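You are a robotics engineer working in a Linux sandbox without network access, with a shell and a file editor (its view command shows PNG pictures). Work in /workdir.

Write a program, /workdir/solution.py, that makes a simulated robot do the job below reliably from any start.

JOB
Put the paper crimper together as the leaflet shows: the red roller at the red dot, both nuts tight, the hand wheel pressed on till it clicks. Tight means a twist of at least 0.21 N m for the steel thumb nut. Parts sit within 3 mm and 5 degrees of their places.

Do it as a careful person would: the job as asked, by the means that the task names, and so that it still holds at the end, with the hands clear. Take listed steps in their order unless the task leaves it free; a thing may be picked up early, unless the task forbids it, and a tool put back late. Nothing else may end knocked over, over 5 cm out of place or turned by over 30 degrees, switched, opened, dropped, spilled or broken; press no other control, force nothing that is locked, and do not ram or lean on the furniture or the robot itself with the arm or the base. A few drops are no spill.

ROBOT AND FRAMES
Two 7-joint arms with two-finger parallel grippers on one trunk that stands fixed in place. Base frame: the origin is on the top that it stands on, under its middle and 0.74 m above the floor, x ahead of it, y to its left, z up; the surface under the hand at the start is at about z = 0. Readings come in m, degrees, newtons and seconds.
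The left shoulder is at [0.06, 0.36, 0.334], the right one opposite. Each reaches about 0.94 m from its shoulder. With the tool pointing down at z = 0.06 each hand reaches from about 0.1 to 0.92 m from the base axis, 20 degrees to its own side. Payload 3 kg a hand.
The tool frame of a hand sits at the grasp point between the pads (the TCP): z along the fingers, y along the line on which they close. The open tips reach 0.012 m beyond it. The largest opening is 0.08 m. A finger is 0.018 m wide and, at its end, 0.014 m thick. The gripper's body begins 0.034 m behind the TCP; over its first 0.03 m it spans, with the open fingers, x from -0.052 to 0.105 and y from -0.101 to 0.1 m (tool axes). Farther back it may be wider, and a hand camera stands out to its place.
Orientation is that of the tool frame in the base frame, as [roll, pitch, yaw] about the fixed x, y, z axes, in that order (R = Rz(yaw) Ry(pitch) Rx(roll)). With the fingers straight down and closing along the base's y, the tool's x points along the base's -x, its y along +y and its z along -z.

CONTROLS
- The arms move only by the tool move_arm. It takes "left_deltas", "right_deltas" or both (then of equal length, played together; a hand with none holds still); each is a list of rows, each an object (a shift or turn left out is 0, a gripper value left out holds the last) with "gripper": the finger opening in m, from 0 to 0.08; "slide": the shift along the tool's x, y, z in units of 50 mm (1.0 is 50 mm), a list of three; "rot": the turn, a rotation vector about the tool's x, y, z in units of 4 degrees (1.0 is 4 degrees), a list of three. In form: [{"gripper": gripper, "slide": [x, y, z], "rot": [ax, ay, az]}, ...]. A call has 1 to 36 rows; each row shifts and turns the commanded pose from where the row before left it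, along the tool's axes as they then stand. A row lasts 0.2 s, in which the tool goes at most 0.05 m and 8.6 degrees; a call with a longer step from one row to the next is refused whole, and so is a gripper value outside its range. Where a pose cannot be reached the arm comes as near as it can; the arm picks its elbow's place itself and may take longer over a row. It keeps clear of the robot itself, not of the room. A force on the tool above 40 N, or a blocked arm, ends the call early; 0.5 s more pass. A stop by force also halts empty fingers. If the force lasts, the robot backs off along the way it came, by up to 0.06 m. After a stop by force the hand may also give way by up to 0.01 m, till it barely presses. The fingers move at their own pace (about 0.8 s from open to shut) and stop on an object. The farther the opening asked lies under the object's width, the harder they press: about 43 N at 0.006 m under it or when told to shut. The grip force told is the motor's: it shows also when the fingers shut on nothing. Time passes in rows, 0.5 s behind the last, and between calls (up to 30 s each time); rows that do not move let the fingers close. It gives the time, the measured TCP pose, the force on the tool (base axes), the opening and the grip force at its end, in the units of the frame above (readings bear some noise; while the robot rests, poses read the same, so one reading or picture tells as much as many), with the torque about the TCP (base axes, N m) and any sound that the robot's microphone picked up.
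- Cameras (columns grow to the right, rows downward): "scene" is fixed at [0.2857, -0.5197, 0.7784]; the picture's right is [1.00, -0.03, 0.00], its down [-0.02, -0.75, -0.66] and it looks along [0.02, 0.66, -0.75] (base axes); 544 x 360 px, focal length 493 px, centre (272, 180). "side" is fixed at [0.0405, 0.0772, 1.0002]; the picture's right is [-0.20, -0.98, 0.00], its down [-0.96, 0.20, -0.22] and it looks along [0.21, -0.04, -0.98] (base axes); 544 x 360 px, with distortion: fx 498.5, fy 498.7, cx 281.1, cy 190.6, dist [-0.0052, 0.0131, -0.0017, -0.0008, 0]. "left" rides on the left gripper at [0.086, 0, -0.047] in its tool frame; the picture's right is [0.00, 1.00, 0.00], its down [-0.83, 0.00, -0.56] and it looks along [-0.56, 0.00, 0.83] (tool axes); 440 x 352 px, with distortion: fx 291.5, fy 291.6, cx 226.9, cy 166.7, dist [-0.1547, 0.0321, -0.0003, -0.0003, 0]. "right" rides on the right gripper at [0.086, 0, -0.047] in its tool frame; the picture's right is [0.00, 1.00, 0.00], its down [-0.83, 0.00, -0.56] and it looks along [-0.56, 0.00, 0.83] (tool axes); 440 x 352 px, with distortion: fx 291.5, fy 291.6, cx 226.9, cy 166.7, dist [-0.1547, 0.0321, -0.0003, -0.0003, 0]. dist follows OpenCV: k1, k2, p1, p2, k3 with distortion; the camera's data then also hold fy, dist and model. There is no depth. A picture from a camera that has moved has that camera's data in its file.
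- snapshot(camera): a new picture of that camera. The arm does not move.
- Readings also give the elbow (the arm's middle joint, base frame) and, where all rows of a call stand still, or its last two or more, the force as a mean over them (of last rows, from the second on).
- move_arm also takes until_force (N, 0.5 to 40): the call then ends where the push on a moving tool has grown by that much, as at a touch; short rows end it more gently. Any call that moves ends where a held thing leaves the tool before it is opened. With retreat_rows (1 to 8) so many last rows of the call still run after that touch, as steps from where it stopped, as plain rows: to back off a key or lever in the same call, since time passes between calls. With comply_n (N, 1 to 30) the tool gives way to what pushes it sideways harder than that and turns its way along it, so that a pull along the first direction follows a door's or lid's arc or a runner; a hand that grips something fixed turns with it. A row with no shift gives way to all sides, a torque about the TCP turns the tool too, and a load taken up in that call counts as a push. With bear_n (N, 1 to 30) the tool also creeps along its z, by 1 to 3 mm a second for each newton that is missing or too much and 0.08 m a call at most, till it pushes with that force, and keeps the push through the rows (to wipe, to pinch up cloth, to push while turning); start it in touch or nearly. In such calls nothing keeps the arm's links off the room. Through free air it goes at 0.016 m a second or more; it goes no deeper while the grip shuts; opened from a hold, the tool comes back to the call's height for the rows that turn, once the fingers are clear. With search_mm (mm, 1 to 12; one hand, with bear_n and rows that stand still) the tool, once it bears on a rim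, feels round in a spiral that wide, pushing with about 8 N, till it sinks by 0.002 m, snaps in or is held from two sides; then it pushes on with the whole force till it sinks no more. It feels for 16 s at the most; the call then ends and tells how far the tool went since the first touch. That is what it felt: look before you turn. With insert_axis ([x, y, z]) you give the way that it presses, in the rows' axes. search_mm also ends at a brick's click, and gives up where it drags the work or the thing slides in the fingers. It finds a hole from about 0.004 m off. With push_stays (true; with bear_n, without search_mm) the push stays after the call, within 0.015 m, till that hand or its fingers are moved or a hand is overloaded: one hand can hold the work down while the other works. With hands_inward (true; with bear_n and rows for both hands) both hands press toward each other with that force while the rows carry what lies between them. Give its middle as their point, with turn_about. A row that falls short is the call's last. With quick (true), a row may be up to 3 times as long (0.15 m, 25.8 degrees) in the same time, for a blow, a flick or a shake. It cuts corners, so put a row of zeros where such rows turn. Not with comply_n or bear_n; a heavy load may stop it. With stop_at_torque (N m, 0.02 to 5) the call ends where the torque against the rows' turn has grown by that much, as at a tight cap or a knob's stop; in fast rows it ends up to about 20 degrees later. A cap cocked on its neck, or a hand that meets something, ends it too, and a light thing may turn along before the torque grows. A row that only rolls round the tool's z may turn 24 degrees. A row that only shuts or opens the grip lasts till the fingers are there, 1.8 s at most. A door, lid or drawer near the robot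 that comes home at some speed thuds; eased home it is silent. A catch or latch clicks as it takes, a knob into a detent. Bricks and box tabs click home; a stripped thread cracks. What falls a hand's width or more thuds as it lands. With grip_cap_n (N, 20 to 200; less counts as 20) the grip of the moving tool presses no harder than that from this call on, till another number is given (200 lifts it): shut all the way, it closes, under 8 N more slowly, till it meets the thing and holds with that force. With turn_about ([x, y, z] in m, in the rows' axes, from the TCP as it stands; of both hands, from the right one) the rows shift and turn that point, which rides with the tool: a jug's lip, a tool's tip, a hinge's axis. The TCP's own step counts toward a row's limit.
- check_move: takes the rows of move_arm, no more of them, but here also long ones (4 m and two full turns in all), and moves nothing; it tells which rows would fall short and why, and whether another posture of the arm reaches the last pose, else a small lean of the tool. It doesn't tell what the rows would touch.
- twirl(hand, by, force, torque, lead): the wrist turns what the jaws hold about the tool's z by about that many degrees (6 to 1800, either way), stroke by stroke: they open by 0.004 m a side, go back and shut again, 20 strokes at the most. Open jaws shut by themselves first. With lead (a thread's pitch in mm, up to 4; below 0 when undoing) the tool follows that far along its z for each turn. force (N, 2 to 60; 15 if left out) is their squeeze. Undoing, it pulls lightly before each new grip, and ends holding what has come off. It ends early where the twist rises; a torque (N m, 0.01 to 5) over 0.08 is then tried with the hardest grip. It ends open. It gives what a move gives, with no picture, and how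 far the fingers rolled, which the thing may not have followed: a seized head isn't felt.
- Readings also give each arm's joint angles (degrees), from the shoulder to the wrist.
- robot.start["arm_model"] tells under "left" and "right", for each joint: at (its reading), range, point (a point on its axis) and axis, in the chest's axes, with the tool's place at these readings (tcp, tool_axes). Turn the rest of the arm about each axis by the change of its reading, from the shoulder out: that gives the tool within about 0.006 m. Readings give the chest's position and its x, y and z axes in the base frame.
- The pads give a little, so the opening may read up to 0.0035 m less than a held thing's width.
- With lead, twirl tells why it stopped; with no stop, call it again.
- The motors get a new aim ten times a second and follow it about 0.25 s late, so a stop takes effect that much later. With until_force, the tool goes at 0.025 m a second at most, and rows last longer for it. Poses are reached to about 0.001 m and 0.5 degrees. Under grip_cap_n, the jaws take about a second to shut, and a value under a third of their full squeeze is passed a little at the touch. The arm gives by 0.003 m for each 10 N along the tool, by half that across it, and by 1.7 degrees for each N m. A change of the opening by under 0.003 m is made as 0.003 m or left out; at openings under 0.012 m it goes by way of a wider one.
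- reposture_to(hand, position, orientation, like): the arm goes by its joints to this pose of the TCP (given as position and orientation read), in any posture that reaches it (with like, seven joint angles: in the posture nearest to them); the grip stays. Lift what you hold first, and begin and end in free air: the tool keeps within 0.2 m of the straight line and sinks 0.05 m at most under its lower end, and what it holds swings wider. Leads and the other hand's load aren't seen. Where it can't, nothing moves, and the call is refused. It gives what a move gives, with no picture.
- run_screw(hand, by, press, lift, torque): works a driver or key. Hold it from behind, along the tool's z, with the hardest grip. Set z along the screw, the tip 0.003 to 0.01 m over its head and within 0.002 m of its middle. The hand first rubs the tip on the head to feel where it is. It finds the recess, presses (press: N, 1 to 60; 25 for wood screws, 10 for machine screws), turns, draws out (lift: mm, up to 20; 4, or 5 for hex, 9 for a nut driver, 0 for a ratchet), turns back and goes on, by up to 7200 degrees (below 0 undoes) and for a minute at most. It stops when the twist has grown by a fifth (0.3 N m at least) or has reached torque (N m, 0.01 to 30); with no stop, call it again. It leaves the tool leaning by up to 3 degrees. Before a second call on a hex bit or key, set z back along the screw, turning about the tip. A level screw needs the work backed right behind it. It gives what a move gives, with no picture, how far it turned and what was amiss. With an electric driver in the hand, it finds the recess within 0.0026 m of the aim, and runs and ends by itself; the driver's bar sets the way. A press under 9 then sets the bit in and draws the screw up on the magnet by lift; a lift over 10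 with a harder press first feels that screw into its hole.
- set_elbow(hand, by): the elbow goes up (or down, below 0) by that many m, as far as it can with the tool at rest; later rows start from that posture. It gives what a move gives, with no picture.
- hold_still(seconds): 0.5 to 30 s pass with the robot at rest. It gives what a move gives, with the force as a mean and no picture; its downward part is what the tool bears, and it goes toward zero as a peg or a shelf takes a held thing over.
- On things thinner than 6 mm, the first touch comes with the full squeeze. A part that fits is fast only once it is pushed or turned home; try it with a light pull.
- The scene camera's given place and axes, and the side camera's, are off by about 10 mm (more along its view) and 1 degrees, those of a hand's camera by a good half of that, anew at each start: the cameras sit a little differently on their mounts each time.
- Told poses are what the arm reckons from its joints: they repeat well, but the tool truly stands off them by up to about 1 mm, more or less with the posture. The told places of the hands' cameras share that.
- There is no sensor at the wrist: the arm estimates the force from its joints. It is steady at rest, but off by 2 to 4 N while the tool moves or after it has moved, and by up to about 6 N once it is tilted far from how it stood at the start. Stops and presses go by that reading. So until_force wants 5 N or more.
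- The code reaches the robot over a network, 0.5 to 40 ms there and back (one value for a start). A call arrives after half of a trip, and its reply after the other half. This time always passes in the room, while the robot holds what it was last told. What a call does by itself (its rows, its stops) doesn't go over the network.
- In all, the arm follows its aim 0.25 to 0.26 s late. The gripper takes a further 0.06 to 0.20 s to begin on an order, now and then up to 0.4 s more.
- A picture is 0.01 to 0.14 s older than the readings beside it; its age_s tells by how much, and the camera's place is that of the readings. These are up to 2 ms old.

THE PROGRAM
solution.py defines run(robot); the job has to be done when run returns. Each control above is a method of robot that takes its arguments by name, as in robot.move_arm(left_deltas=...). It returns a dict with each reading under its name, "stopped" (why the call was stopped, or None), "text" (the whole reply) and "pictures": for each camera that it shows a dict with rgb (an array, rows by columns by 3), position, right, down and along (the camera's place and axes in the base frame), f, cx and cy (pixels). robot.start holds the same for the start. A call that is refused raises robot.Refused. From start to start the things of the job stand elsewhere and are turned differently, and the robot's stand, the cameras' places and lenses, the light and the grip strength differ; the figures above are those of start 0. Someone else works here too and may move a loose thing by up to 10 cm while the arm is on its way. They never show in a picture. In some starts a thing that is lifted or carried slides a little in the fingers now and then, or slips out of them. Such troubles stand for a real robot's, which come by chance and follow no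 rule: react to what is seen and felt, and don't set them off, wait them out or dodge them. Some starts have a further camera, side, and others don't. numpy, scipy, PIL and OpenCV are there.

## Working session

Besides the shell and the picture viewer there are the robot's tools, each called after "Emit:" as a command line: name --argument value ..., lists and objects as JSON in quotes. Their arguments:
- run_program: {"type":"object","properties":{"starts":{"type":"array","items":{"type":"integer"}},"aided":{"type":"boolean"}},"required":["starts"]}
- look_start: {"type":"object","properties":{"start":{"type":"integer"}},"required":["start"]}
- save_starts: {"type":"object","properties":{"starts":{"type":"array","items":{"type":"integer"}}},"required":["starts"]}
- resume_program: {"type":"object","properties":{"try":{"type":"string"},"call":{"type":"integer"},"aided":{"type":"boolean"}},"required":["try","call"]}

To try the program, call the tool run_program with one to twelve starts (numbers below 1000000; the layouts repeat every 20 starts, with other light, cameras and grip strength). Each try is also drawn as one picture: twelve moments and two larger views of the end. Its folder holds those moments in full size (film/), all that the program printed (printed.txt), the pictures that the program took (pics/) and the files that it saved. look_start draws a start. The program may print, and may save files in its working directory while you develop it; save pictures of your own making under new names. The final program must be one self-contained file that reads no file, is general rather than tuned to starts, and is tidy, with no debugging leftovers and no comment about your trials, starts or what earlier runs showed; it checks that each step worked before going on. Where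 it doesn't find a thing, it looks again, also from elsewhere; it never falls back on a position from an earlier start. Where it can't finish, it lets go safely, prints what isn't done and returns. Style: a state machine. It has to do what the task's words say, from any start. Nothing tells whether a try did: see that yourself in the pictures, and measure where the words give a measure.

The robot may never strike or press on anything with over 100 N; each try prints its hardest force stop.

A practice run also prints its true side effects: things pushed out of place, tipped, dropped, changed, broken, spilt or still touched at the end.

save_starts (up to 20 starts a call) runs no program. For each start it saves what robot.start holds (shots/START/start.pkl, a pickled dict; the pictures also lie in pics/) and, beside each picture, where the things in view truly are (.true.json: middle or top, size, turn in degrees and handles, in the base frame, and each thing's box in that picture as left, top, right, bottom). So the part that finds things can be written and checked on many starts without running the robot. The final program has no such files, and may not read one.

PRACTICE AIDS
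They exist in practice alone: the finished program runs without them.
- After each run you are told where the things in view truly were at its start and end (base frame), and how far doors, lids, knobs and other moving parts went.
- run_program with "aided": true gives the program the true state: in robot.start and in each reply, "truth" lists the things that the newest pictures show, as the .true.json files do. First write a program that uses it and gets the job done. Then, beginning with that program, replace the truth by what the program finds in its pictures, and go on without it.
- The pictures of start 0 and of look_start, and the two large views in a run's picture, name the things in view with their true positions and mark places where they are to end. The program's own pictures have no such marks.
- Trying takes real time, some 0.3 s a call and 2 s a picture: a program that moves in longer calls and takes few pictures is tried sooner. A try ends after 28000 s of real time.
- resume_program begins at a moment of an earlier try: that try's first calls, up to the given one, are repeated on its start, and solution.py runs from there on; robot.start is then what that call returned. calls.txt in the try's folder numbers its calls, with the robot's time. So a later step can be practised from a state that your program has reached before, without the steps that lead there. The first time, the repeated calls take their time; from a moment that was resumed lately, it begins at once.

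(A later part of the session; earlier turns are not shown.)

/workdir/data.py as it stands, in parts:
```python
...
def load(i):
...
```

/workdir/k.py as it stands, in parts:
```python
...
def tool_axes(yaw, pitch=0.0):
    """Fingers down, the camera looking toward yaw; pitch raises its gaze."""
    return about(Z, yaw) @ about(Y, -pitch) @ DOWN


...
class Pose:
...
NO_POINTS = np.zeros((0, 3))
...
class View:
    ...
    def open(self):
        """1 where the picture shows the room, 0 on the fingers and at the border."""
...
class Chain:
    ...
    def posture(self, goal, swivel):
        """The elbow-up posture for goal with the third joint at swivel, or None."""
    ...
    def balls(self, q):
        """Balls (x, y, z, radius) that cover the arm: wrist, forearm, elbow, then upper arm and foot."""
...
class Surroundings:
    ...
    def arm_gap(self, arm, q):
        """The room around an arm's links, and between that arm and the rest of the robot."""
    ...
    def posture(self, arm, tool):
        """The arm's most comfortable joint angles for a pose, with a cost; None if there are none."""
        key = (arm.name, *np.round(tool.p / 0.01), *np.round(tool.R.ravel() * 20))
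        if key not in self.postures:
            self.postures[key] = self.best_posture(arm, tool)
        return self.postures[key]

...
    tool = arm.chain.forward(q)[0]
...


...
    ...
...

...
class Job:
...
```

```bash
    """The square holds that have the thing's axis on the tool's."""
    return [hold for hold in square_holds(thing) if hold.pose.axis[2] < -0.999 and abs(hold.pose.p[0]) < MM]


def rough_holds(thing):
    """The ways to pinch a leaning thing from any side; it may shift as the fingers shut."""
    start = Pose(thing.pose.p, about(Z, bearing(thing.pose.axis)) @ about(Y, thing.tilt))
    holds = []
    for (depth, aside, cost), pitch, yaw in itertools.product(SPOTS, range(-40, 20, 10), range(0, 360, 10)):
        R = tool_axes(yaw, pitch).T @ start.R
        across = thing.shape.skin @ R[1]
        if np.ptp(across) < 0.065:
            middle = (across.max() + across.min()) / 2
            holds.append(Hold(Pose((depth * Z + aside * X) * MM - middle * Y, R), np.ptp(across), [start],
                              2 + cost + abs(pitch) / 45, 9 * MM))
    return holds


def stances(goals, hold, around):
    """The hand's poses that hold a thing at one of the goals and have room, best first."""
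    found = []
    grasp = hold.pose.inverse()
    for pose, extra in goals:
        tool = pose @ grasp
        if tool.place(TIP_CORNERS)[:, 2].min() < 1.2 * MM or tool.place(HAND_CORNERS)[:, 2].min() < 2.5 * MM:
            continue
        options = []
        for cost, gap in ((0.0, 7 * MM), (0.4, 4 * MM), (1.2, 2 * MM)):
            opening = max(hold.width + 2 * gap, 14 * MM)
            options.append((cost + shortfall(around.finger_gap(tool, opening), 1.2 * MM, 5 * MM) / 2, opening))
            if options[-1][0] < 0.4:
                break
        cost, opening = min(options)
        if cost < math.inf:
            found.append(Stance(pose, tool, opening, extra + cost + shortfall(around.hand_gap(tool), 2.5 * MM, 14 * MM)))
    return sorted((stance for stance in found if stance.cost < math.inf), key=lambda stance: stance.cost)


def best_stance(arm, candidates, around, limit=math.inf):
    """The cheapest of the candidates that the arm reaches and can rise from, if it costs under limit."""
    best = None
    for stance in candidates:
        if stance.cost >= limit:
            break
        if arm.shuns(stance.tool):
            continue
        cost, q = around.posture(arm, stance.tool)
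        if q is None:
            continue
        cost += stance.cost + abs(q[6] - arm.chain.middle[6]) / 600
        above = [stance.tool.shifted(rise * Z) for rise in (0.01, 0.03, 0.055, 0.085, 0.12)]
        if cost < limit and all(
                around.hand_gap(tool) > 2 * MM and around.finger_gap(tool, stance.opening) > MM for tool in above):
            best, limit = replace(stance, cost=cost, q=q), cost
    return best


def plan_move(thing, holds, goals, arms, around, limit=16.0, enough=0.0):
    """The best plan to take a thing and bring it to one of the goals, or None; arms maps each arm to a cost.

    With goals None, only the taking is planned. The search ends with the first plan that is good enough.
    """
    best = None
    for hold in sorted(holds, key=lambda hold: hold.cost):
        if hold.cost >= limit or best and limit < enough + hold.cost:
            break
        if box_gap(HAND, hold.pose.place(thing.shape.skin)) < 3 * MM:
            continue
        picks, puts = stances([(start, 0.0) for start in hold.starts], hold, around), None
        for arm, extra in arms.items():
            pick = best_stance(arm, picks, around, limit - hold.cost - extra)
            if pick is None:
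                continue
            cost, put = hold.cost + extra + pick.cost, None
            if goals is not None:
                puts = put_stances(goals, hold, around) if puts is None else puts
                put = best_stance(arm, puts, around, limit - cost)
                cost += put.cost if put else math.inf
            if cost < limit:
                best, limit = Plan(thing, arm, hold, pick, put, goals, cost), cost
    return best


def put_stances(goals, hold, around):
    """As stances, with a cost for a leaning hand."""
    return stances([(pose, cost + angle_between(pose.R @ hold.pose.R[2], -Z) / 45) for pose, cost in goals], hold, around)
E
cat > src/60_travel.py <<'E'


# ---------------------------------------------------------------- travelling

def room_at(arm, q, load, around):
    """The least room around the arm, its hand and its load in a posture."""
    tool = arm.chain.forward(q)[0]
    return min(around.hand_gap(tool), around.finger_gap(tool, arm.opening), around.load_gap(tool.place(load)),
               2 * around.arm_gap(arm, q) + 8 * MM)


def swing_is_clear(arm, postures, load, around):
    """Whether straight joint motions through these postures have room, or as much as at their ends."""
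    for start, end in itertools.pairwise(postures):
        gaps = [room_at(arm, q, load, around) for q in np.linspace(start, end, 3 + round(np.abs(end - start).max() / 8))]
        if min(gaps) < min(12 * MM, gaps[0] - 2 * MM, gaps[-1] - 2 * MM):
            return False
    return True


def travel(arm, goal, q, around, load=NO_POINTS):
    """Rises, and swings over the bench to above the goal, whose joint angles are q."""
    for by_way_of_home, level in itertools.product((False, True), TRAVEL_LEVEL + np.array([0.0, 0.04, 0.09, 0.15])):
        start, end = raised(arm.aim, load, level), raised(goal, load, level)
        postures = [arm.chain.reach(arm.q, start), *[arm.home] * by_way_of_home, arm.chain.reach(q, end)]
        if any(posture is None for posture in postures) or not swing_is_clear(arm, postures, load, around):
            continue
        if start.p[2] > arm.aim.p[2] + 2 * MM:
            arm.move(start)
        try:
            if by_way_of_home:
                arm.swing_to(arm.chain.forward(arm.home)[0], arm.home)
            arm.swing_to(end, postures[-1])
            return
        except arm.robot.Refused:
            continue
    arm.failed.append(goal)
    raise Setback(f"the {arm.name} arm finds no clear way")


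def descend(arm, stance, height):
    """Comes straight down to that height over a stance, if the controller can follow all the way."""
    if not arm.can_reach(stance.tool):
        arm.failed.append(stance.tool)
        raise Setback(f"the {arm.name} arm cannot get down there")
    if arm.tool.p[2] > stance.tool.p[2] + height:
        arm.move(stance.tool.shifted(height * Z), 0.03)
E
cat > src/70_bench.py <<'E'


# ---------------------------------------------------------------- what is known of the bench

@dataclass(frozen=True)
class Seat:
    """The place of a part in the crimper: x along the base and the height of its middle, in mm.

    A part that has to be fastened first comes to rest higher by slack.
    """

    label: str
    shape: Shape
    x: float
    height: float
    slack: float = 0.0


# The leaflet's steps in their order; within a step the order is free.
STEPS = [[Seat("lower bush", BUSH, x, 19) for x in (-15.5, 15.5)],
         [Seat("red roller", DRIVE, -15.5, 69)],
         [Seat("idle roller", IDLER, 15.5, 62)],
         [Seat("sleeve", SLEEVE, x, 58) for x in (-66, 66)],
         [Seat("plate", PLATE, 0, 103)],
         [Seat("upper bush", BUSH, x, 109) for x in (-15.5, 15.5)],
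         [Seat("thumb nut", NUT, x, 117, 7.3) for x in (-66, 66)],
         [Seat("hand wheel", WHEEL, -15.5, 132.9, 1.2)]]
SEATS = [seat for step in STEPS for seat in step]


def level_gaps(points, others):
    """For each point the distance to the nearest of the others, seen from above."""
    return cKDTree(others[:, :2]).query(points[:, :2])[0]


class Bench:
    """The things on the bench, as far as the pictures have shown them."""

    def __init__(self):
        self.things = []
        self.base = None
        self.dot_seen = False
        self.clutter = NO_POINTS
        self.walls = np.array(NEAREST_WALLS)
        self.refuted = []

    def others(self, *left_out):
        return [thing for thing in self.things if thing not in left_out]

    def loose(self, shape=None):
        return [thing for thing in self.things if thing.shape in KIT and not thing.fixed and shape in (None, thing.shape)]

    def around(self, things=None):
        skins = [thing.skin for thing in (self.things if things is None else things)]
        return Surroundings(np.vstack([self.clutter, *skins]), self.walls)

    def seated(self, seat):
        """The part as it is to sit in the crimper."""
        place = self.base.pose.place(seat.x * MM * X) * (1, 1, 0) + seat.height * MM * Z
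        return Thing(seat.shape, Pose(place, self.base.pose.R), fixed=True)

    def occupant(self, seat):
        place = self.seated(seat).pose.p
        return next((thing for thing in self.things if thing.fixed and thing.shape is seat.shape
                     and np.linalg.norm(thing.pose.p - place) < 0.01), None)

    def open_seats(self):
        """The seats that are still empty in the first step that has any."""
        return next(filter(None, ([seat for seat in step if not self.occupant(seat)] for step in STEPS)), [])

    def learn(self, views):
        """Finds what stands fast, and from that how the cameras sit. Tells whether the base was found."""
        mounts = list(dict.fromkeys(view.mount for view in views))
        for mount in mounts:
            mount.grey = np.median([view.table_colour() for view in views if view.mount is mount], axis=0)
        bases = guess_slabs(views, BASE)
        slabs = bases + guess_slabs(views, PLATE, bases) + guess_slabs(views, BLOCK, (), 2)
        for mount in mounts:
            trial = [replace(slab) for slab in slabs]
            fit(trial, [on_floor(slab) for slab in trial], [view for view in views if view.mount is mount], trial,
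                (12, 8, 5, 3, 2, 1.5, 1, 1), mount)
        fit(trial, [on_floor(slab) for slab in trial], views, trial)
        if not bases or agreement(trial[0], views, trial) < BELIEVED:
            return False
        self.base = replace(trial[0], fixed=True)
        self.things = [self.base] + [slab for slab in trial[1:] if agreement(slab, views, trial) > BELIEVED]
        leaflet = find_leaflet(views, self.base, self.things)
        self.things.append(leaflet)
        self.walls = np.array([leaflet.skin[:, 0].max() + 5 * MM, find_wall(views, self.things)])
        return True

    def check(self, views, held=()):
        """Fits the loose things that the pictures show, and forgets those that are gone. Gives these."""
        gone = []
        for thing in [thing for thing in self.things if not thing.fixed]:
            others = self.others(thing) + list(held)
            clear = [view for view in views if shown(thing, view, others)]
            if not clear:
                continue
            trial, clear = replace(thing), best_views(thing, clear, others, 5)
            fit([trial], [on_floor(trial)], clear, others)
            if likeness(trial, clear, others) < SUSPECTED:
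                gone.append(thing)
            elif len(clear) > 2:
                thing.pose = trial.pose
        self.things = self.others(*gone)
        return gone

    def complete(self, views):
        """Looks for the red dot and the parts that are not known yet."""
        for shape, count in ((BLOCK, 2), *KIT.items()):
            missing = count - sum(thing.shape is shape for thing in self.things)
            found = find_parts(views, shape, self.things, missing) if missing > 0 else []
            self.things += [thing for thing in found if thing.score > SURE or not self.is_refuted(thing)]
        for sleeve in self.loose(SLEEVE):
            peg = replace(resting(PEG, sleeve.pose.p, sleeve.foot), fixed=True)
            if upright(sleeve) and sleeve.foot > 0.02 and not overlaps_peg(peg, self.things):
                self.things.append(peg)
        self.look_for_dot(views)

    def is_refuted(self, thing):
        return any(other.shape is thing.shape and flat(other.pose.p - thing.pose.p) < 0.012 for other in self.refuted)

    def look_for_dot(self, views):
        side = None if self.dot_seen else find_dot(views, self.base, self.things)
        if side == 1:
            self.base.pose = Pose(self.base.pose.p, self.base.pose.R @ about(Z, 180))
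        self.dot_seen = self.dot_seen or side is not None

    def resting_on(self, thing):
        """The loose parts that lie on the thing."""
        return [other for other in self.loose() if other is not thing and other.foot > thing.pose.p[2]
                and level_gaps(other.skin, thing.skin).min() < 3 * MM]

    def blocking(self, seat):
        """The loose parts that are in the way of a seat's part."""
        part = self.seated(seat)
        return [other for other in self.loose()
                if other.top > part.foot and level_gaps(other.skin, part.skin).min() < 2 * MM]

    def free_places(self, thing, count=4):
        """Some places on the bare table with much room around them, away from the crimper."""
        places = GRID[::6, ::6].reshape(-1, 3)
        taken = np.vstack([self.clutter, *[other.skin for other in self.others(thing)]])
        room = np.minimum(level_gaps(places, taken), (self.walls - places[:, :2]).min(1) - 0.1)
        room = np.minimum(room, np.minimum(level_gaps(places, self.base.skin) - 0.04, places[:, 0] - 0.14))
        worth = np.minimum(room, 0.08) - 0.08 * np.linalg.norm(places - thing.pose.p, axis=1)
        worth[room < np.linalg.norm(thing.shape.skin[:, :2], axis=1).max() + 0.012] = -np.inf
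        chosen = []
        while len(chosen) < count and worth.max() > -np.inf:
            chosen.append(places[worth.argmax()])
            worth[np.linalg.norm(places - chosen[-1], axis=1) < 0.08] = -np.inf
        return chosen


def overlaps_peg(peg, things):
    return any(thing.shape is PEG and flat(thing.pose.p - peg.pose.p) < 0.01 for thing in things)


def shown(thing, view, others):
    """Whether most of the thing is in a picture, near enough and not hidden."""
    points = thing.skin[::5]
    return (np.linalg.norm(view.eye.p - thing.pose.p) < 0.45
            and (view.shows(points) & ~behind(points, view.eye.p, others, thing)).mean() > 0.6)
E
sed -i 's/def behind(points, view, others, thing):/def behind(points, eye, others, thing):/; s/    """Which of the thing.s points the other things hide in a picture."""/    """Which of the thing'"'"'s points the other things hide from an eye."""/; /^    eye = view.eye.p$/d; s/behind(points, view, others, thing)/behind(points, view.eye.p, others, thing)/' src/20_fit.py src/25_find.py
cat > src/75_errands.py <<'E'


# ---------------------------------------------------------------- deciding what to do next

@dataclass
class Errand:
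    """A plan with its purpose: to bring a part to a seat or, without one, to lay it down elsewhere."""

    plan: Plan
    seat: Seat = None


def seat_goals(bench, seat):
    pose = bench.seated(seat).pose.shifted(seat.slack * MM * Z)
    if seat.shape.is_round:
        return [(goal, 0.0) for goal in around_the_axis(pose.p)]
    return [(Pose(pose.p, pose.R @ about(Z, yaw)), 0.0) for yaw in (0, 180)]


def table_goals(bench, thing, tilts):
    """The poses on the free places of the table with one of the tilts; each of these has a cost."""
    goals = []
    for (rank, place), (tilt, cost) in itertools.product(enumerate(bench.free_places(thing)), tilts):
        middle = resting(thing.shape, place, 0.0, tilt).pose.p
        goals += [(goal, cost + 0.2 * rank) for goal in around_the_axis(middle, tilt, 30)]
    return goals


def both_ways(tilts):
    return [(side * tilt, cost) for tilt, cost in tilts for side in ((1, -1) if tilt else (1,))]


def plan_seating(bench, thing, seat, arms, things):
    """The plan to bring a part straight to its seat among these things, or None."""
    long = thing.shape.half > 0.03
    if thing.shape.is_round and not (upright(thing) or long) or set(bench.blocking(seat) + bench.resting_on(thing)) & set(things):
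        return None
    holds = straight_holds(thing) if thing.shape is NUT else square_holds(thing)
    return plan_move(thing, holds, seat_goals(bench, seat), arms, bench.around(things), enough=1.5)


def plan_laying(bench, thing, arms, things):
    """The plan to lay a part on a free place, as near to upright as the hand can turn it, or None."""
    if set(bench.resting_on(thing)) & set(things):
        return None
    around, small = bench.around(things), thing.shape.is_round and thing.shape.half < 0.03
    if upright(thing) or not thing.shape.is_round:
        ways = [(square_holds, [(0, 0.0)])]
    elif thing.tilt > 120:
        ways = [(square_holds, both_ways([(90, 0.0), (100, 0.3), (108, 1.5)] if small else [(90, 0.0)])),
                (square_holds, [(180, 0.0)])]
    else:
        ways = [(square_holds, both_ways([(0, 0.0), (10, 0.5), (20, 2.0)]))] if small else []
        ways += [(square_holds, both_ways([(thing.tilt, 0.0)])), (rough_holds, [(thing.tilt, 0.0)])]
    plans = (plan_move(thing, holds(thing), table_goals(bench, thing, tilts), arms, around, enough=3.0)
             for holds, tilts in ways)
    return next(filter(None, plans), None)


def grasp_cost(bench, thing, arms, things):
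    """What it costs to take a part from among these things."""
    plan = plan_move(thing, square_holds(thing), None, dict.fromkeys(arms, 0.0), bench.around(things), 10.0, 2.0)
    return plan.cost if plan else 10.0


def later_trouble(bench, thing, seats, arms):
    """What it will cost to take a part once these seats are filled, if that is more than it does now."""
    if level_gaps(thing.skin, bench.base.skin).min() > 0.11:
        return 0.0
    standing = bench.others(*bench.loose())
    later = grasp_cost(bench, thing, arms, standing + [bench.seated(seat) for seat in seats])
    return later if later > AWKWARD / 2 and grasp_cost(bench, thing, arms, standing) < later - 1 else 0.0


def plan_clearing(bench, places, is_freed, arms, *spared):
    """The plan to lay aside a loose part near the places without which is_freed holds, or None."""
    def distance(other):
        return level_gaps(other.skin, np.array(places)).min()

    near = sorted((other for other in bench.loose() if other not in spared and distance(other) < 0.15), key=distance)
    if not near or not is_freed(bench.others(*spared, *near)):
        return None
    culprits = [other for other in near if is_freed(bench.others(*spared, other))]
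    return next(filter(None, (plan_laying(bench, other, arms, bench.others(other)) for other in culprits + near)), None)


def plan_rescue(bench, thing, arms):
    """The plan to lay a part aside or, where that cannot be done yet, one that is in its way."""
    return (plan_laying(bench, thing, arms, bench.others(thing))
            or plan_clearing(bench, [thing.pose.p], lambda things: plan_laying(bench, thing, arms, things), arms, thing))


def next_errand(bench, seats, arms):
    """What brings the present step on, or None. Parts that the step would shut in are taken out first."""
    parts = bench.loose(seats[0].shape)
    for thing in bench.loose():
        if thing not in parts and later_trouble(bench, thing, seats, arms) > AWKWARD:
            plan = plan_rescue(bench, thing, arms)
            if plan:
                return Errand(plan)
    urgency = dict.fromkeys(parts, 0.0)
    if len(parts) > len(seats):
        urgency = {thing: later_trouble(bench, thing, SEATS[:7], arms) + 5 * (thing.foot > 5 * MM) for thing in parts}
    errands = [Errand(plan, seat) for thing, seat in itertools.product(parts, seats)
               if (plan := plan_seating(bench, thing, seat, arms, bench.others(thing)))]
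    if errands:
        return min(errands, key=lambda errand: errand.plan.cost - urgency[errand.plan.thing])
    for thing, seat in itertools.product(parts, seats):
        plan = plan_clearing(bench, [thing.pose.p, bench.seated(seat).pose.p],
                             lambda things: plan_seating(bench, thing, seat, arms, things), arms, thing)
        if plan:
            return Errand(plan)
    plan = next(filter(None, (plan_rescue(bench, thing, arms) for thing in sorted(parts, key=lambda part: part.tilt))), None)
    return plan and Errand(plan)


def viewpoints(bench, thing, arm, count=3):
    """Stances from which the arm's camera sees the thing from near and from different sides."""
    around, others, points = bench.around(), bench.others(thing), thing.skin[::5]
    options = []
    for yaw in range(0, 360, 30):
        tools = [Pose(thing.pose.p * (1, 1, 0) + (thing.top + rise) * Z - 0.2 * rise * heading(yaw), tool_axes(yaw))
                 for rise in (0.08, 0.12, 0.17)]
        candidates = [Stance(thing.pose, tool, arm.opening,
                             rank / 2 + 8 * behind(points, tool.place(CAMERA), others, thing).mean())
                      for rank, tool in enumerate(tools)
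                      if min(around.hand_gap(tool), around.finger_gap(tool, arm.opening)) > 0.015]
        options += filter(None, [best_stance(arm, candidates, around, 8.0)])
    chosen = []
    for stance in sorted(options, key=lambda stance: stance.cost):
        if all(stance.tool.apart(other.tool)[1] > 80 for other in chosen):
            chosen.append(stance)
    return sorted(chosen[:count], key=lambda stance: stance.q[6])
E
cat > src/80_job.py <<'E'


# ---------------------------------------------------------------- the job

PATIENCE = 8            # setbacks or detours in a row after which the job is given up
SEATED = 2 * MM         # how far over its seat a part may rest
TOUCH = 7               # N
TIGHT = 0.28            # N m


class Job:
    """A state machine: each state is a method that does one thing and gives the next state."""

    def __init__(self, robot):
        self.robot = robot
        self.left, self.right = Arm(robot, "left"), Arm(robot, "right")
        self.left.twin, self.right.twin = self.right, self.left
        self.arm = self.right
        self.bench = Bench()
        self.errand = None
        self.suspect = None
        self.held = None
        self.hold = None
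        self.setbacks = 0
        self.detours = 0
        self.searches = 0
        self.doubts = []

    def run(self):
        state = self.begin
        while state:
            try:
                state = state()
            except (Setback, self.robot.Refused) as trouble:
                print(f"{state.__name__}: {trouble}")
                self.setbacks += 1
                state = self.recover if self.setbacks <= PATIENCE else self.give_up

    # -- helpers

    @property
    def plan(self):
        return self.errand.plan

    def arms(self):
        """What it costs to use each arm."""
        return {self.arm: 0.0, self.arm.twin: 1.5}

    def park(self, arm):
        if np.abs(arm.q - arm.parked).max() > 3:
            travel(arm, arm.chain.forward(arm.parked)[0], arm.parked, self.bench.around())

    def use(self, arm):
        self.park(arm.twin)
        self.arm = arm

    def make_round(self, arm):
        """Pictures of the whole bench."""
        self.use(arm)
        swivel, stops = ROUNDS[arm.name]
        poses = [Pose(np.array([x, y, 0.3 + 0.015 * (self.searches % 3)]), tool_axes(yaw, -10 - 6 * (self.searches % 3)))
                 for x, y, yaw in stops]
        travel(arm, poses[0], arm.chain.posture(poses[0], swivel), self.bench.around())
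        arm.grip(0.08)
        views = []
        for pose in poses:
            arm.feel(pose, 0.045)
            views.append(arm.look())
        return views

    def look_closely(self, thing):
        """Pictures of a thing from several sides."""
        stops = viewpoints(self.bench, thing, self.arm)
        if len(stops) < 2 and len(other := viewpoints(self.bench, thing, self.arm.twin)) > len(stops):
            self.use(self.arm.twin)
            stops = other
        views = []
        for stance in stops:
            travel(self.arm, stance.tool, stance.q, self.bench.around())
            descend(self.arm, stance, 0.0)
            views.append(self.arm.look())
        return views

    def still_holding(self):
        return abs(self.arm.opening - self.hold.width) < self.hold.play

    def held_now(self):
        """The held part where it is now."""
        if not self.still_holding():
            raise Setback(f"the {self.held.shape.name} is not in the hand")
        self.held.pose = self.arm.tool @ self.hold.pose
        return self.held

    def tool_for(self, pose):
        """The hand's pose that has the held part at this pose, its foot exactly so even if the hand leans."""
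        tool = pose @ self.hold.pose.inverse()
        foot = self.hold.pose.place(-self.held.shape.half * Z)
        return tool.shifted((self.arm.aim.R - self.arm.tool.R) @ foot)

    def let_go(self):
        """Opens the fingers and rises off the part, which is a thing on the bench again."""
        thing, self.held = self.held_now(), None
        self.bench.things.append(thing)
        self.arm.grip(self.plan.put.opening)
        return thing

    def back_off(self, thing):
        self.arm.move(self.arm.aim.shifted(max(0.045, thing.top + 0.03 - self.arm.tool.p[2]) * Z), 0.012)

    # -- finding out

    def begin(self):
        """Gets to know the bench and the cameras."""
        views = self.make_round(self.left) + self.make_round(self.right)
        if not self.bench.learn(views):
            self.searches += 1
            raise Setback("the crimper's base is not found")
        self.bench.complete(views)
        self.bench.clutter = find_clutter(views, self.bench.things)
        return self.choose

    def survey(self):
        """Looks over the bench again: first with the arm at work, and with the other if a part is still missing."""
        self.searches += 1
        views = []
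        for arm in (self.arm, self.arm.twin):
            views += self.make_round(arm)
            self.bench.check(views)
            self.bench.complete(views)
            if sum(thing.shape in KIT and (thing.fixed or thing.score > BELIEVED) for thing in self.bench.things) == len(SEATS):
                break
        return self.choose

    def inspect(self):
        """Finds out from near how a doubtful part lies, and whether it is one at all."""
        thing, bench = self.suspect, self.bench
        views = self.look_closely(thing)
        bench.things.remove(thing)
        found = [part for part in find_parts(views, thing.shape, bench.things, 1) if part.score > BELIEVED - 0.05]
        if not found:
            bench.refuted.append(thing)
            raise Setback(f"no {thing.shape.name} shows where one was expected")
        bench.things.append(replace(found[0], inspected=True))
        return self.choose

    def choose(self):
        """Decides which part goes where next."""
        seats = self.bench.open_seats()
        if not seats:
            return self.finish
        if seats[0].shape is DRIVE and not self.bench.dot_seen:
            raise Setback("the red dot is not found")
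        if not self.bench.loose(seats[0].shape):
            raise Setback(f"no {seats[0].shape.name} is found")
        self.errand = next_errand(self.bench, seats, self.arms())
        if self.errand is None:
            raise Setback(f"there is no way to bring the {seats[0].label} to its place")
        thing = self.plan.thing
        if thing.shape.is_round and not thing.inspected and (thing.score < BELIEVED + 0.05 or not upright(thing)):
            self.suspect = thing
            return self.inspect
        self.detours += self.errand.seat is None
        return self.approach if self.detours <= 2 * PATIENCE else self.give_up

    # -- fetching a part

    def approach(self):
        """Brings the open hand over the part, and makes sure that all still lies as it did."""
        arm, thing, pick, bench = self.plan.arm, self.plan.thing, self.plan.pick, self.bench
        self.use(arm)
        travel(arm, pick.tool, pick.q, bench.around())
        arm.grip(pick.opening)
        if gone := bench.check([arm.look()]):
            raise Setback(f"the {gone[0].shape.name} is no longer where it was")
        descend(arm, pick, max(0.045, thing.top + 0.03 - pick.tool.p[2]))
        view, before = arm.look(), thing.pose
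        if gone := bench.check([view]):
            raise Setback(f"the {gone[0].shape.name} is no longer where it was")
        fit([thing], [on_floor(thing, 2 * MM)], [view], bench.things)
        distance, angle = before.apart(thing.pose)
        if distance > 3 * MM or angle > 8:
            self.detours += 1
            return self.choose
        change = thing.pose @ before.inverse()
        pick.tool, pick.thing = change @ pick.tool, change @ pick.thing
        return self.grasp

    def grasp(self):
        """Shuts the fingers on the part and lifts it."""
        arm, thing, pick, hold = self.arm, self.plan.thing, self.plan.pick, self.plan.hold
        arm.move(pick.tool.shifted(max(8 * MM, thing.top + 0.015 - pick.tool.p[2]) * Z), 0.015)
        if arm.feel(pick.tool, 3 * MM, until_force=10) and arm.tool.apart(pick.tool)[0] > 2.5 * MM:
            arm.failed.append(pick.tool)
            raise Setback(f"the fingers met something beside the {thing.shape.name}")
        measured = arm.tool.inverse() @ pick.thing
        arm.grip(0.0)
        if abs(arm.opening - hold.width) > hold.play:
            thing.inspected, thing.score = False, 0.0
            raise Setback(f"the fingers did not get the {thing.shape.name}")
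        # The pads centre the part and square it to themselves; in their plane it stays as it was.
        lean = rotvec_of(measured.R @ hold.pose.R.T)[1]
        place = np.array([measured.p[0], hold.pose.p[1], measured.p[2]])
        self.hold = replace(hold, pose=Pose(place, turn(lean * Y) @ hold.pose.R), width=arm.opening)
        self.held = thing
        self.bench.things.remove(thing)
        arm.move(arm.aim.shifted(0.024 * Z), 4 * MM)
        return self.carry

    def carry(self):
        """Takes the part to above where it is to go."""
        put = self.plan.put
        travel(self.arm, put.tool, put.q, self.bench.around(), self.hold.pose.place(self.held_now().shape.skin))
        self.held_now()
        return self.insert if self.errand.seat else self.lay

    def lay(self):
        """Sets the part down on the table."""
        arm, put = self.arm, self.plan.put
        descend(arm, put, 0.015)
        arm.feel(self.tool_for(put.thing).shifted(-3 * MM * Z), 2 * MM, until_force=TOUCH - 1)
        thing = self.let_go()
        self.back_off(thing)
        thing.inspected, thing.score = False, 0.0
        self.suspect = thing
        return self.inspect

    # -- putting it in its place

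    def insert(self):
        """Lowers the part into its seat, and feels round for it where it rests too high."""
        arm, put, seat = self.arm, self.plan.put, self.errand.seat
        part = self.bench.seated(seat)
        standing = np.vstack([thing.skin for thing in self.bench.things if thing.fixed and thing.shape is not LEAFLET])
        entry = standing[level_gaps(standing, part.skin) < 3 * MM, 2].max() - part.foot - seat.slack * MM
        descend(arm, put, entry + 0.02)
        arm.move(self.tool_for(put.thing).shifted((entry + 5 * MM) * Z), 0.008)
        for reach in (0, 4, 7, 11):
            if reach:
                arm.play([{}, {}], bear_n=10, search_mm=reach, insert_axis=(-arm.tool.R[2]).tolist())
                if self.held_now().pose.p[2] - put.thing.p[2] < SEATED:
                    break
            goal = arm.aim.shifted((put.thing.p - self.held_now().pose.p) * Z) if reach else self.tool_for(put.thing)
            arm.feel(goal.shifted(-6 * MM * Z), (2 if entry < 0.04 else 4) * MM, until_force=TOUCH)
            if self.held_now().pose.p[2] - put.thing.p[2] < SEATED:
                break
        else:
            raise Setback(f"the {seat.label} does not go in")
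        return {NUT: self.screw, WHEEL: self.press}.get(seat.shape, self.release)

    def screw(self):
        """Runs the nut down its stud and pulls it tight."""
        arm = self.arm
        thing, self.held = self.held_now(), None
        self.bench.things.append(thing)
        for _ in range(7):
            arm.take(self.robot.twirl(hand=arm.name, by=720, lead=1.25, torque=TIGHT, force=15))
            if "torque" in (arm.stopped or ""):
                break
        else:
            self.doubts.append("a thumb nut slipped in the fingers before its twist could be measured")
        start = Pose(arm.tool.p, arm.tool.R)
        for _ in range(3):
            arm.move(start @ Pose(np.zeros(3), about(Z, -12)))
            arm.grip(0.0)
            arm.feel(start @ Pose(np.zeros(3), about(Z, 12)), 2 * MM, sweep=2.0, stop_at_torque=0.6)
            arm.grip(self.plan.put.opening)
        self.back_off(thing)
        return self.verify

    def press(self):
        """Presses the hand wheel on till it clicks."""
        arm = self.arm
        arm.heard = ""
        for force in (20, 28, 36):
            arm.feel(arm.aim.shifted(-0.016 * Z), 1.5 * MM, until_force=force)
            if "snap" in arm.heard or "click" in arm.heard:
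                return self.release
        raise Setback("the hand wheel does not click")

    def release(self):
        self.back_off(self.let_go())
        return self.verify

    def verify(self):
        """Looks whether the part sits in its place."""
        thing, seat, bench = self.plan.thing, self.errand.seat, self.bench
        part, others, views = bench.seated(seat), bench.others(thing), [self.arm.look()]
        thing.pose = part.pose
        if not sits(thing, views, others) and not sits(thing, views + self.look_closely(thing), others):
            bench.things.remove(thing)
            raise Setback(f"the {seat.label} is not in its place")
        thing.fixed = True
        bench.look_for_dot(views)
        print(f"{seat.label}: in place")
        self.setbacks = self.detours = 0
        return self.choose

    # -- when something goes wrong, and at the end

    def recover(self):
        """Frees the hand, laying aside what it holds, and has the bench looked at again."""
        arm, bench = self.arm, self.bench
        if self.held and self.still_holding():
            thing, around = self.held_now(), bench.around()
            tilt = angle_between(self.plan.pick.thing.axis, Z) if thing.shape.is_round else 0.0
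            goals = table_goals(bench, thing, both_ways([(tilt, 0.0)])) + [(self.plan.pick.thing, 3.0)]
            put = best_stance(arm, put_stances(goals, self.hold, around), around)
            if put is None:
                return self.give_up
            self.errand = Errand(replace(self.plan, put=put, goals=goals))
            return self.carry
        self.held = None
        if arm.tool.p[2] < TRAVEL_LEVEL:
            arm.grip(max(arm.opening, self.plan.pick.opening if self.errand else 0.0))
            arm.feel(arm.aim.shifted(0.04 * Z), 0.01)
        return self.survey if bench.base else self.begin

    def give_up(self):
        """Sets down what is in the hand, as softly as can be."""
        arm = self.arm
        try:
            if self.held and self.still_holding():
                arm.feel(arm.aim.shifted(-self.held_now().foot * Z), 4 * MM, until_force=TOUCH)
                self.back_off(self.let_go())
        except (Setback, self.robot.Refused) as trouble:
            print(f"give_up: {trouble}")
        return self.finish

    def finish(self):
        """Takes the hands away and tells how the job stands."""
        for arm in (self.arm, self.arm.twin):
            try:
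                self.park(arm)
            except (Setback, self.robot.Refused) as trouble:
                print(f"finish: {trouble}")
        missing = [seat.label for seat in SEATS if not (self.bench.base and self.bench.occupant(seat))]
        print(f"Not done: {', '.join(missing)}." if missing else "The crimper is put together.")
        for doubt in self.doubts:
            print(f"Not confirmed: {doubt}.")
        return None


def sits(thing, views, others):
    """Whether the pictures show the thing at its pose."""
    trial = replace(thing)
    fit([trial], [freedom(np.eye(3) * 1.5 * MM)], views, others)
    return likeness(trial, views, others) > SUSPECTED and trial.pose.apart(thing.pose)[0] < 3 * MM


def run(robot):
    Job(robot).run()
E
python3 - <<'E'
s=open('src/45_arm.py').read()
s=s.replace('''    def feel(self, goal, stride, **options):
        """Goes toward the goal till something stops the hand; tells whether something did."""
        rows = self.rows(goal, stride)''','''    def feel(self, goal, stride, sweep=8.0, **options):
        """Goes toward the goal till something stops the hand; tells whether something did."""
        rows = self.rows(goal, stride, sweep)''')
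open('src/45_arm.py','w').write(s)
E
cat > dev.py <<'E'


# ================================================================ development hooks
import pickle, time, os, traceback
np.set_printoptions(precision=1, suppress=True, linewidth=200)
LOG=open('log.txt','w'); T0=time.time(); VIEWS=[]; CUR={'state':'','truth':None,'n':0}
def log(*a): print(f'[{time.time()-T0:.0f}s c{CUR["n"]}]',*a,file=LOG,flush=True)
TN={BUSH:'brass bush',NUT:'steel thumb nut',WHEEL:'hand wheel',SLEEVE:'spacer sleeve',DRIVE:'drive roller',IDLER:'idle roller',PLATE:'bearing plate',BLOCK:'parts block'}
def desc(t): return f"{t.shape.name}{t.pose.p*1e3} t{t.tilt:.0f} s{t.score:.2f}"
def true_of(t):
    c=[x for x in (CUR['truth'] or []) if x['name']==TN.get(t.shape)]
    return min(c,key=lambda x:np.linalg.norm(x['centre']-t.pose.p)) if c else None
class Spy:
    def __init__(s,r): s.r=r; s.start=r.start; s.Refused=r.Refused
    def __getattr__(s,n):
        def f(**k):
            CUR['n']+=1
            try: r=getattr(s.r,n)(**k)
            except s.r.Refused as e: log('   REFUSED',n,e); raise
            if n=='snapshot': CUR['truth']=r.get('truth'); CUR['pic']=r['pictures'][k['camera']]
            elif n=='check_move':
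                if any('fall short' in q for q in r): log('   check',r['text'][:200])
            else:
                h=k.get('hand') or ('left' if 'left_deltas' in k else 'right')
                o={a:b for a,b in k.items() if a in('until_force','search_mm','stop_at_torque','torque')}
                log('    ',n[:5],h[0],np.array(r[h+'_position'])*1e3,'w%.1f'%(r[h+'_gripper_width']*1e3),'F',r[h+'_force'],o or '',(r.get('stopped') or '')[:110].replace('stopped in ',''),r.get('heard') or '',r.get('fingers rolled') or '')
            return r
        return f
_look=Arm.look
def look(self):
    v=_look(self); j=CUR['job']
    ok,jpg=cv2.imencode('.png',np.asarray(CUR['pic']['rgb']))
    VIEWS.append(dict(tag=CUR['state'],truth=CUR['truth'],hand=self.name,pic=CUR['pic'],p=self.tool.p,R=self.tool.R,w=self.opening,q=self.q,n=CUR['n'],
        err=self.mount.error,grey=self.mount.grey,things=[(t.shape.name,t.pose.p,t.pose.R,t.fixed) for t in j.bench.things],
        held=j.held and (j.held.shape.name,j.hold.pose.p,j.hold.pose.R)))
    return v
Arm.look=look
_check=Bench.check
def check(self,views,held=()):
    before={t:t.pose for t in self.things}; g=_check(self,views,held)
    for t in g:
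        x=true_of(t); log('  GONE',desc(t),x and (x['centre'],x['tilt']))
    return g
Bench.check=check
def snap_state(j):
    b=j.bench
    return dict(things=[(t.shape.name,t.pose.p,t.pose.R,t.fixed,t.score,t.inspected) for t in b.things],clutter=b.clutter,walls=b.walls,dot=b.dot_seen,arm=j.arm.name,n=CUR['n'],
      mounts={a.name:(a.mount.error,a.mount.grey) for a in (j.left,j.right)},failed={a.name:[(p.p,p.R) for p in a.failed] for a in (j.left,j.right)})
STATES=[]
def wrap_state(name):
    f=getattr(Job,name)
    def g(self):
        CUR['state']=name; CUR['job']=self; log(name); t=time.time()
        if name=='choose': STATES.append(snap_state(self))
        try: r=f(self)
        except Setback as e: log('  SETBACK',e); raise
        if name in('begin','survey','inspect'):
            log('  walls',self.bench.walls*1e3,'dot',self.bench.dot_seen,'base',self.bench.base.pose.p*1e3,'%.1f'%bearing(self.bench.base.pose.R[:,0]),'; '.join(desc(t) for t in self.bench.loose()))
        if name=='choose' and r!=self.finish:
            p=self.plan; yp=lambda s:f"yaw{bearing(np.cross(Z,s.tool.R[:,1])*-1):.0f} pit{math.degrees(math.asin(np.clip(-s.tool.R[2,0],-1,1))):.0f} o{s.opening*1e3:.0f} c{s.cost:.1f}"
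            log(f"  PLAN {time.time()-t:.0f}s",p.arm.name,desc(p.thing),'->',self.errand.seat and (self.errand.seat.label,self.errand.seat.x) or f"table{p.put.thing.p*1e3} t{angle_between(p.put.thing.axis,Z):.0f}",f"cost {p.cost:.1f} hold",p.hold.pose.p*1e3,'|',yp(p.pick),'|',yp(p.put))
        if name=='approach' and (x:=true_of(self.plan.thing)): log('  err',(self.plan.thing.pose.p-x['centre'])*1e3)
        if name=='carry':
            v=self.arm.look(); x=true_of(self.held)
            if x: log('  slid',(x['centre']-self.held.pose.p)@self.arm.tool.R*1e3,'tilt',x['tilt'],'%.1f'%self.held.tilt)
        if name=='insert': log('  over seat',(self.held.pose.p-self.plan.put.thing.p)*1e3)
        if name=='verify' and (x:=true_of(self.plan.thing)): log('  true seat',(x['centre']-self.plan.thing.pose.p)*1e3,x['tilt'])
        return r
    g.__name__=name; setattr(Job,name,g)
for n in 'begin survey inspect choose approach grasp carry lay insert screw press release verify recover give_up finish'.split(): wrap_state(n)
_sits=sits
def sits(thing,views,others):
    trial=replace(thing); fit([trial],[freedom(np.eye(3)*1.5*MM)],views,others); log('  sits %.2f'%likeness(trial,views,others),(trial.pose.p-thing.pose.p)*1e3)
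    return _sits(thing,views,others)
SHAPES={s.name:s for s in (BASE,PLATE,BLOCK,LEAFLET,BUSH,NUT,WHEEL,SLEEVE,DRIVE,IDLER,PEG)}
def restore(j,st):
    b=j.bench; b.things=[Thing(SHAPES[n],Pose(p,R),f,s,i) for n,p,R,f,s,i in st['things']]; b.base=b.things[0]
    b.clutter,b.walls,b.dot_seen=st['clutter'],st['walls'],st['dot']; j.arm=getattr(j,st['arm'])
    for a in (j.left,j.right):
        a.mount.correct(st['mounts'][a.name][0]); a.mount.grey=st['mounts'][a.name][1]; a.failed=[Pose(*x) for x in st['failed'][a.name]]
def run(robot):
    import builtins; out=[]
    global print
    try:
        if globals().get('RESUME'):
            st=[s for s in pickle.load(open(f'/workdir/runs/{RESUME[0]}/states.pkl','rb')) if s['n']==RESUME[1]][0]
            s0=pickle.load(open('/workdir/shots/0/start.pkl','rb')); robot.start=dict(s0,**robot.hold_still(seconds=0.5)); CUR['n']=RESUME[1]+1
            j=Job(Spy(robot)); restore(j,st); j.begin=j.choose
        else: j=Job(Spy(robot))
        j.run()
    finally:
        pickle.dump(VIEWS,open('views.pkl','wb')); pickle.dump(STATES,open('states.pkl','wb')); log('END')
E
./build.sh dev.py; python3 -c "import k"; python3 -m pyflakes k.py 2>/dev/null | head
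```

```text
(no output)
```

Emit:
run_program --starts '[8]' --aided true

```text
start 8: the program ran to its end; ended at 15 s after 13 calls; force stops 0; side effects: none; picture: runs/023_start8/film.png
truly, at the start (base frame, m): brass bush middle [0.244, 0.315, 0.008], turned -178.0 degrees; brass bush middle [0.464, 0.102, 0.008], turned 26.0 degrees; spacer sleeve middle [0.461, 0.447, 0.066], turned -86.0 degrees; idle roller middle [0.377, 0.322, 0.055], turned -77.0 degrees; brass bush middle [0.299, -0.063, 0.008], turned -12.0 degrees; brass bush middle [0.327, -0.009, 0.008], turned 12.0 degrees; spacer sleeve middle [0.468, -0.103, 0.066], turned -96.0 degrees; drive roller middle [0.473, 0.032, 0.062], turned 44.0 degrees; bearing plate middle [0.226, 0.12, 0.005], turned -122.0 degrees; steel thumb nut middle [0.317, 0.428, 0.009], turned -171.0 degrees; steel thumb nut middle [0.317, -0.083, 0.009], turned 19.0 degrees; hand wheel middle [0.488, 0.187, 0.014], turned -79.0 degrees; paper crimper leaflet middle [0.645, 0.179, 0.133], turned -92.0 degrees; parts block middle [0.44, -0.068, 0.022], turned -96.0 degrees; parts block middle [0.432, 0.414, 0.022], turned -86.0 degrees; heart tile middle [0.378, -0.183, 0.013], turned -86.0 degrees
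truly, at the end (base frame, m): brass bush middle [0.244, 0.315, 0.008], turned -178.0 degrees; brass bush middle [0.464, 0.102, 0.008], turned 26.0 degrees; spacer sleeve middle [0.461, 0.447, 0.066], turned -86.0 degrees; idle roller middle [0.377, 0.322, 0.055], turned -77.0 degrees; brass bush middle [0.299, -0.063, 0.008], turned -12.0 degrees; brass bush middle [0.327, -0.009, 0.008], turned 12.0 degrees; spacer sleeve middle [0.468, -0.103, 0.066], turned -96.0 degrees; drive roller middle [0.473, 0.032, 0.062], turned 44.0 degrees; bearing plate middle [0.226, 0.12, 0.005], turned -122.0 degrees; steel thumb nut middle [0.317, 0.428, 0.009], turned -171.0 degrees; steel thumb nut middle [0.317, -0.083, 0.009], turned 19.0 degrees; hand wheel middle [0.488, 0.187, 0.014], turned -79.0 degrees; paper crimper leaflet middle [0.645, 0.179, 0.133], turned -92.0 degrees; parts block middle [0.44, -0.068, 0.022], turned -96.0 degrees; parts block middle [0.432, 0.414, 0.022], turned -86.0 degrees; heart tile middle [0.378, -0.183, 0.013], turned -86.0 degrees
begin: the left arm finds no clear way
begin: the left arm finds no clear way
begin: the left arm finds no clear way
begin: the left arm finds no clear way
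begin: the left arm finds no clear way
begin: the left arm finds no clear way
begin: the left arm finds no clear way
begin: the left arm finds no clear way
begin: the left arm finds no clear way
finish: the left arm finds no clear way
Not done: lower bush, lower bush, red roller, idle roller, sleeve, sleeve, plate, upper bush, upper bush, thumb nut, thumb nut, hand wheel.
```

```bash
cd /workdir && cat > t9.py <<'E'
from k import *
import pickle
np.set_printoptions(precision=0,suppress=True,linewidth=200)
class R_: pass
for i in (8,0,1,3,5,11):
    r=R_(); r.start=pickle.load(open(f'shots/{i}/start.pkl','rb')); j=Job(r); A=j.left; ar=j.bench.around()
    g=Pose(np.array([.34,.36,.3]),tool_axes(0,-10)); q=A.chain.posture(g,25)
    print(i,A.tool.p*1e3,A.q,q,A.parked,A.home)
    for tgt in (q,A.parked):
        print('   ',np.array([ar.arm_gap(A,x) for x in np.linspace(A.q,tgt,8)])*1e3,np.array([room_at(A,x,NO_POINTS,ar) for x in np.linspace(A.q,tgt,8)])*1e3)
print(A.chain.low,A.chain.high)
E
python3 t9.py
```

```text
8 [441. 507. 319.] [-24. -24.   3. 145.   1.  58. -22.] [-27. -46.  25. 159.  16.  75. -16.] [-23. -40.  15. 110.  10. 109. -98.] [ 23. -30.  15. 143.   8.  66.  33.]
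    [-109.  -80.  -54.  -29.   -7.    1.    9.   17.] [-209. -153.  -99.  -50.   -5.    9.   25.   43.]
    [-109.  -96.  -76.  -71.  -65.  -49.  -22.   15.] [-209. -184. -145. -133. -123.  -91.  -37.   38.]
0 [467. 250. 315.] [  8. -21.   7. 143.   3.  58.  13.] [-27. -46.  25. 159.  16.  75. -16.] [-23. -40.  15. 110.  10. 109. -98.] [ 23. -30.  15. 143.   8.  66.  33.]
    [-57. -50. -42. -33. -22. -11.   3.  17.] [-105.  -92.  -76.  -58.  -37.  -13.   13.   43.]
    [-57. -82. -96. -97. -85. -61. -28.  15.] [-105. -157. -184. -185. -162. -115.  -47.   38.]
1 [513. 434. 297.] [-12. -13.   2. 138.   1.  54. -10.] [-27. -46.  25. 159.  16.  75. -16.] [-23. -40.  15. 110.  10. 109. -98.] [ 23. -30.  15. 143.   8.  66.  33.]
    [-95. -80. -65. -48. -32. -15.   1.  17.] [-182. -152. -121.  -89.  -56.  -23.   10.   42.]
    [ -95. -114. -121. -117. -100.  -72.  -33.   15.] [-182. -220. -235. -225. -192. -136.  -58.   38.]
3 [327. 468. 350.] [-20. -50.  -1. 159.  -1.  72. -21.] [-27. -46.  25. 159.  16.  75. -16.] [-23. -40.  15. 110.  10. 109. -98.] [ 23. -30.  15. 143.   8.  66.  33.]
    [-76. -58. -41. -23.  -5.  13.  21.  17.] [-144. -108.  -73.  -38.   -2.   33.   50.   42.]
    [-76. -68. -53. -31.  -3.  -0.   4.  15.] [-144. -128.  -98.  -53.    3.    7.   16.   38.]
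5 [554. 326. 311.] [  2.  -8.   2. 131.   0.  57.   4.] [-27. -46.  25. 159.  16.  75. -16.] [-23. -40.  15. 110.  10. 109. -98.] [ 23. -30.  15. 143.   8.  66.  33.]
    [-146. -123. -100.  -76.  -53.  -29.   -6.   17.] [-284. -238. -191. -144.  -97.  -51.   -4.   42.]
    [-146. -156. -155. -141. -116.  -80.  -36.   15.] [-284. -305. -301. -274. -223. -152.  -64.   38.]
11 [535. 348. 299.] [  0. -10.   1. 135.   0.  55.   1.] [-27. -46.  25. 159.  16.  75. -16.] [-23. -40.  15. 110.  10. 109. -98.] [ 23. -30.  15. 143.   8.  66.  33.]
    [-121. -102.  -82.  -62.  -42.  -23.   -3.   17.] [-234. -196. -156. -117.  -77.  -37.    3.   42.]
    [-121. -137. -140. -131. -110.  -77.  -35.   15.] [-234. -266. -273. -254. -212. -147.  -62.   38.]
[-164.  -99. -164.    6. -164.  -33. -209.] [164.  99. 164. 174. 164. 179. 119.]
```

```bash
cd /workdir && cat >> t9.py <<'E'
print(A.chain.balls(A.q)*1e3, A.twin.parked, A.twin.chain.balls(A.twin.parked)[:13]*1e3)
E
python3 t9.py | tail -35
```

```text
    [-121. -137. -140. -131. -110.  -77.  -35.   15.] [-234. -266. -273. -254. -212. -147.  -62.   38.]
[-164.  -99. -164.    6. -164.  -33. -209.] [164.  99. 164. 174. 164. 179. 119.]
[[535. 348. 459.  50.]
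 [535. 348. 499.  50.]
 [535. 348. 549.  50.]
 [447. 350. 506.  55.]
 [446. 275. 506.  58.]
 [494. 264. 472.  42.]
 [544. 273. 437.  45.]
 [594. 312. 403.  55.]
 [652. 346. 362.  62.]
 [709. 344. 322.  62.]
 [ 84. 303. 659.  62.]
 [ 86. 358. 660.  62.]
 [ 87. 413. 660.  62.]
 [ 78. 360. 235.  64.]
 [ 90. 360. 167.  64.]
 [102. 360.  98.  64.]
 [ 59. 295. 334.  68.]
 [ 61. 425. 334.  68.]
 [ 60. 360. 234.  75.]
 [ 60. 360. 134.  70.]
 [ 60. 360.  34.  85.]] [-12. -45.   0. 126.  -0.  99. -12.] [[ 340. -420.  710.   50.]
 [ 340. -420.  750.   50.]
 [ 340. -420.  800.   50.]
 [ 254. -402.  757.   55.]
 [ 238. -475.  757.   58.]
 [ 178. -472.  747.   42.]
 [ 122. -450.  738.   45.]
 [  73. -399.  728.   55.]
 [  13. -350.  717.   62.]
 [ -55. -335.  706.   62.]
 [-115. -379.  614.   62.]
 [-104. -325.  614.   62.]
 [ -92. -271.  614.   62.]]
```

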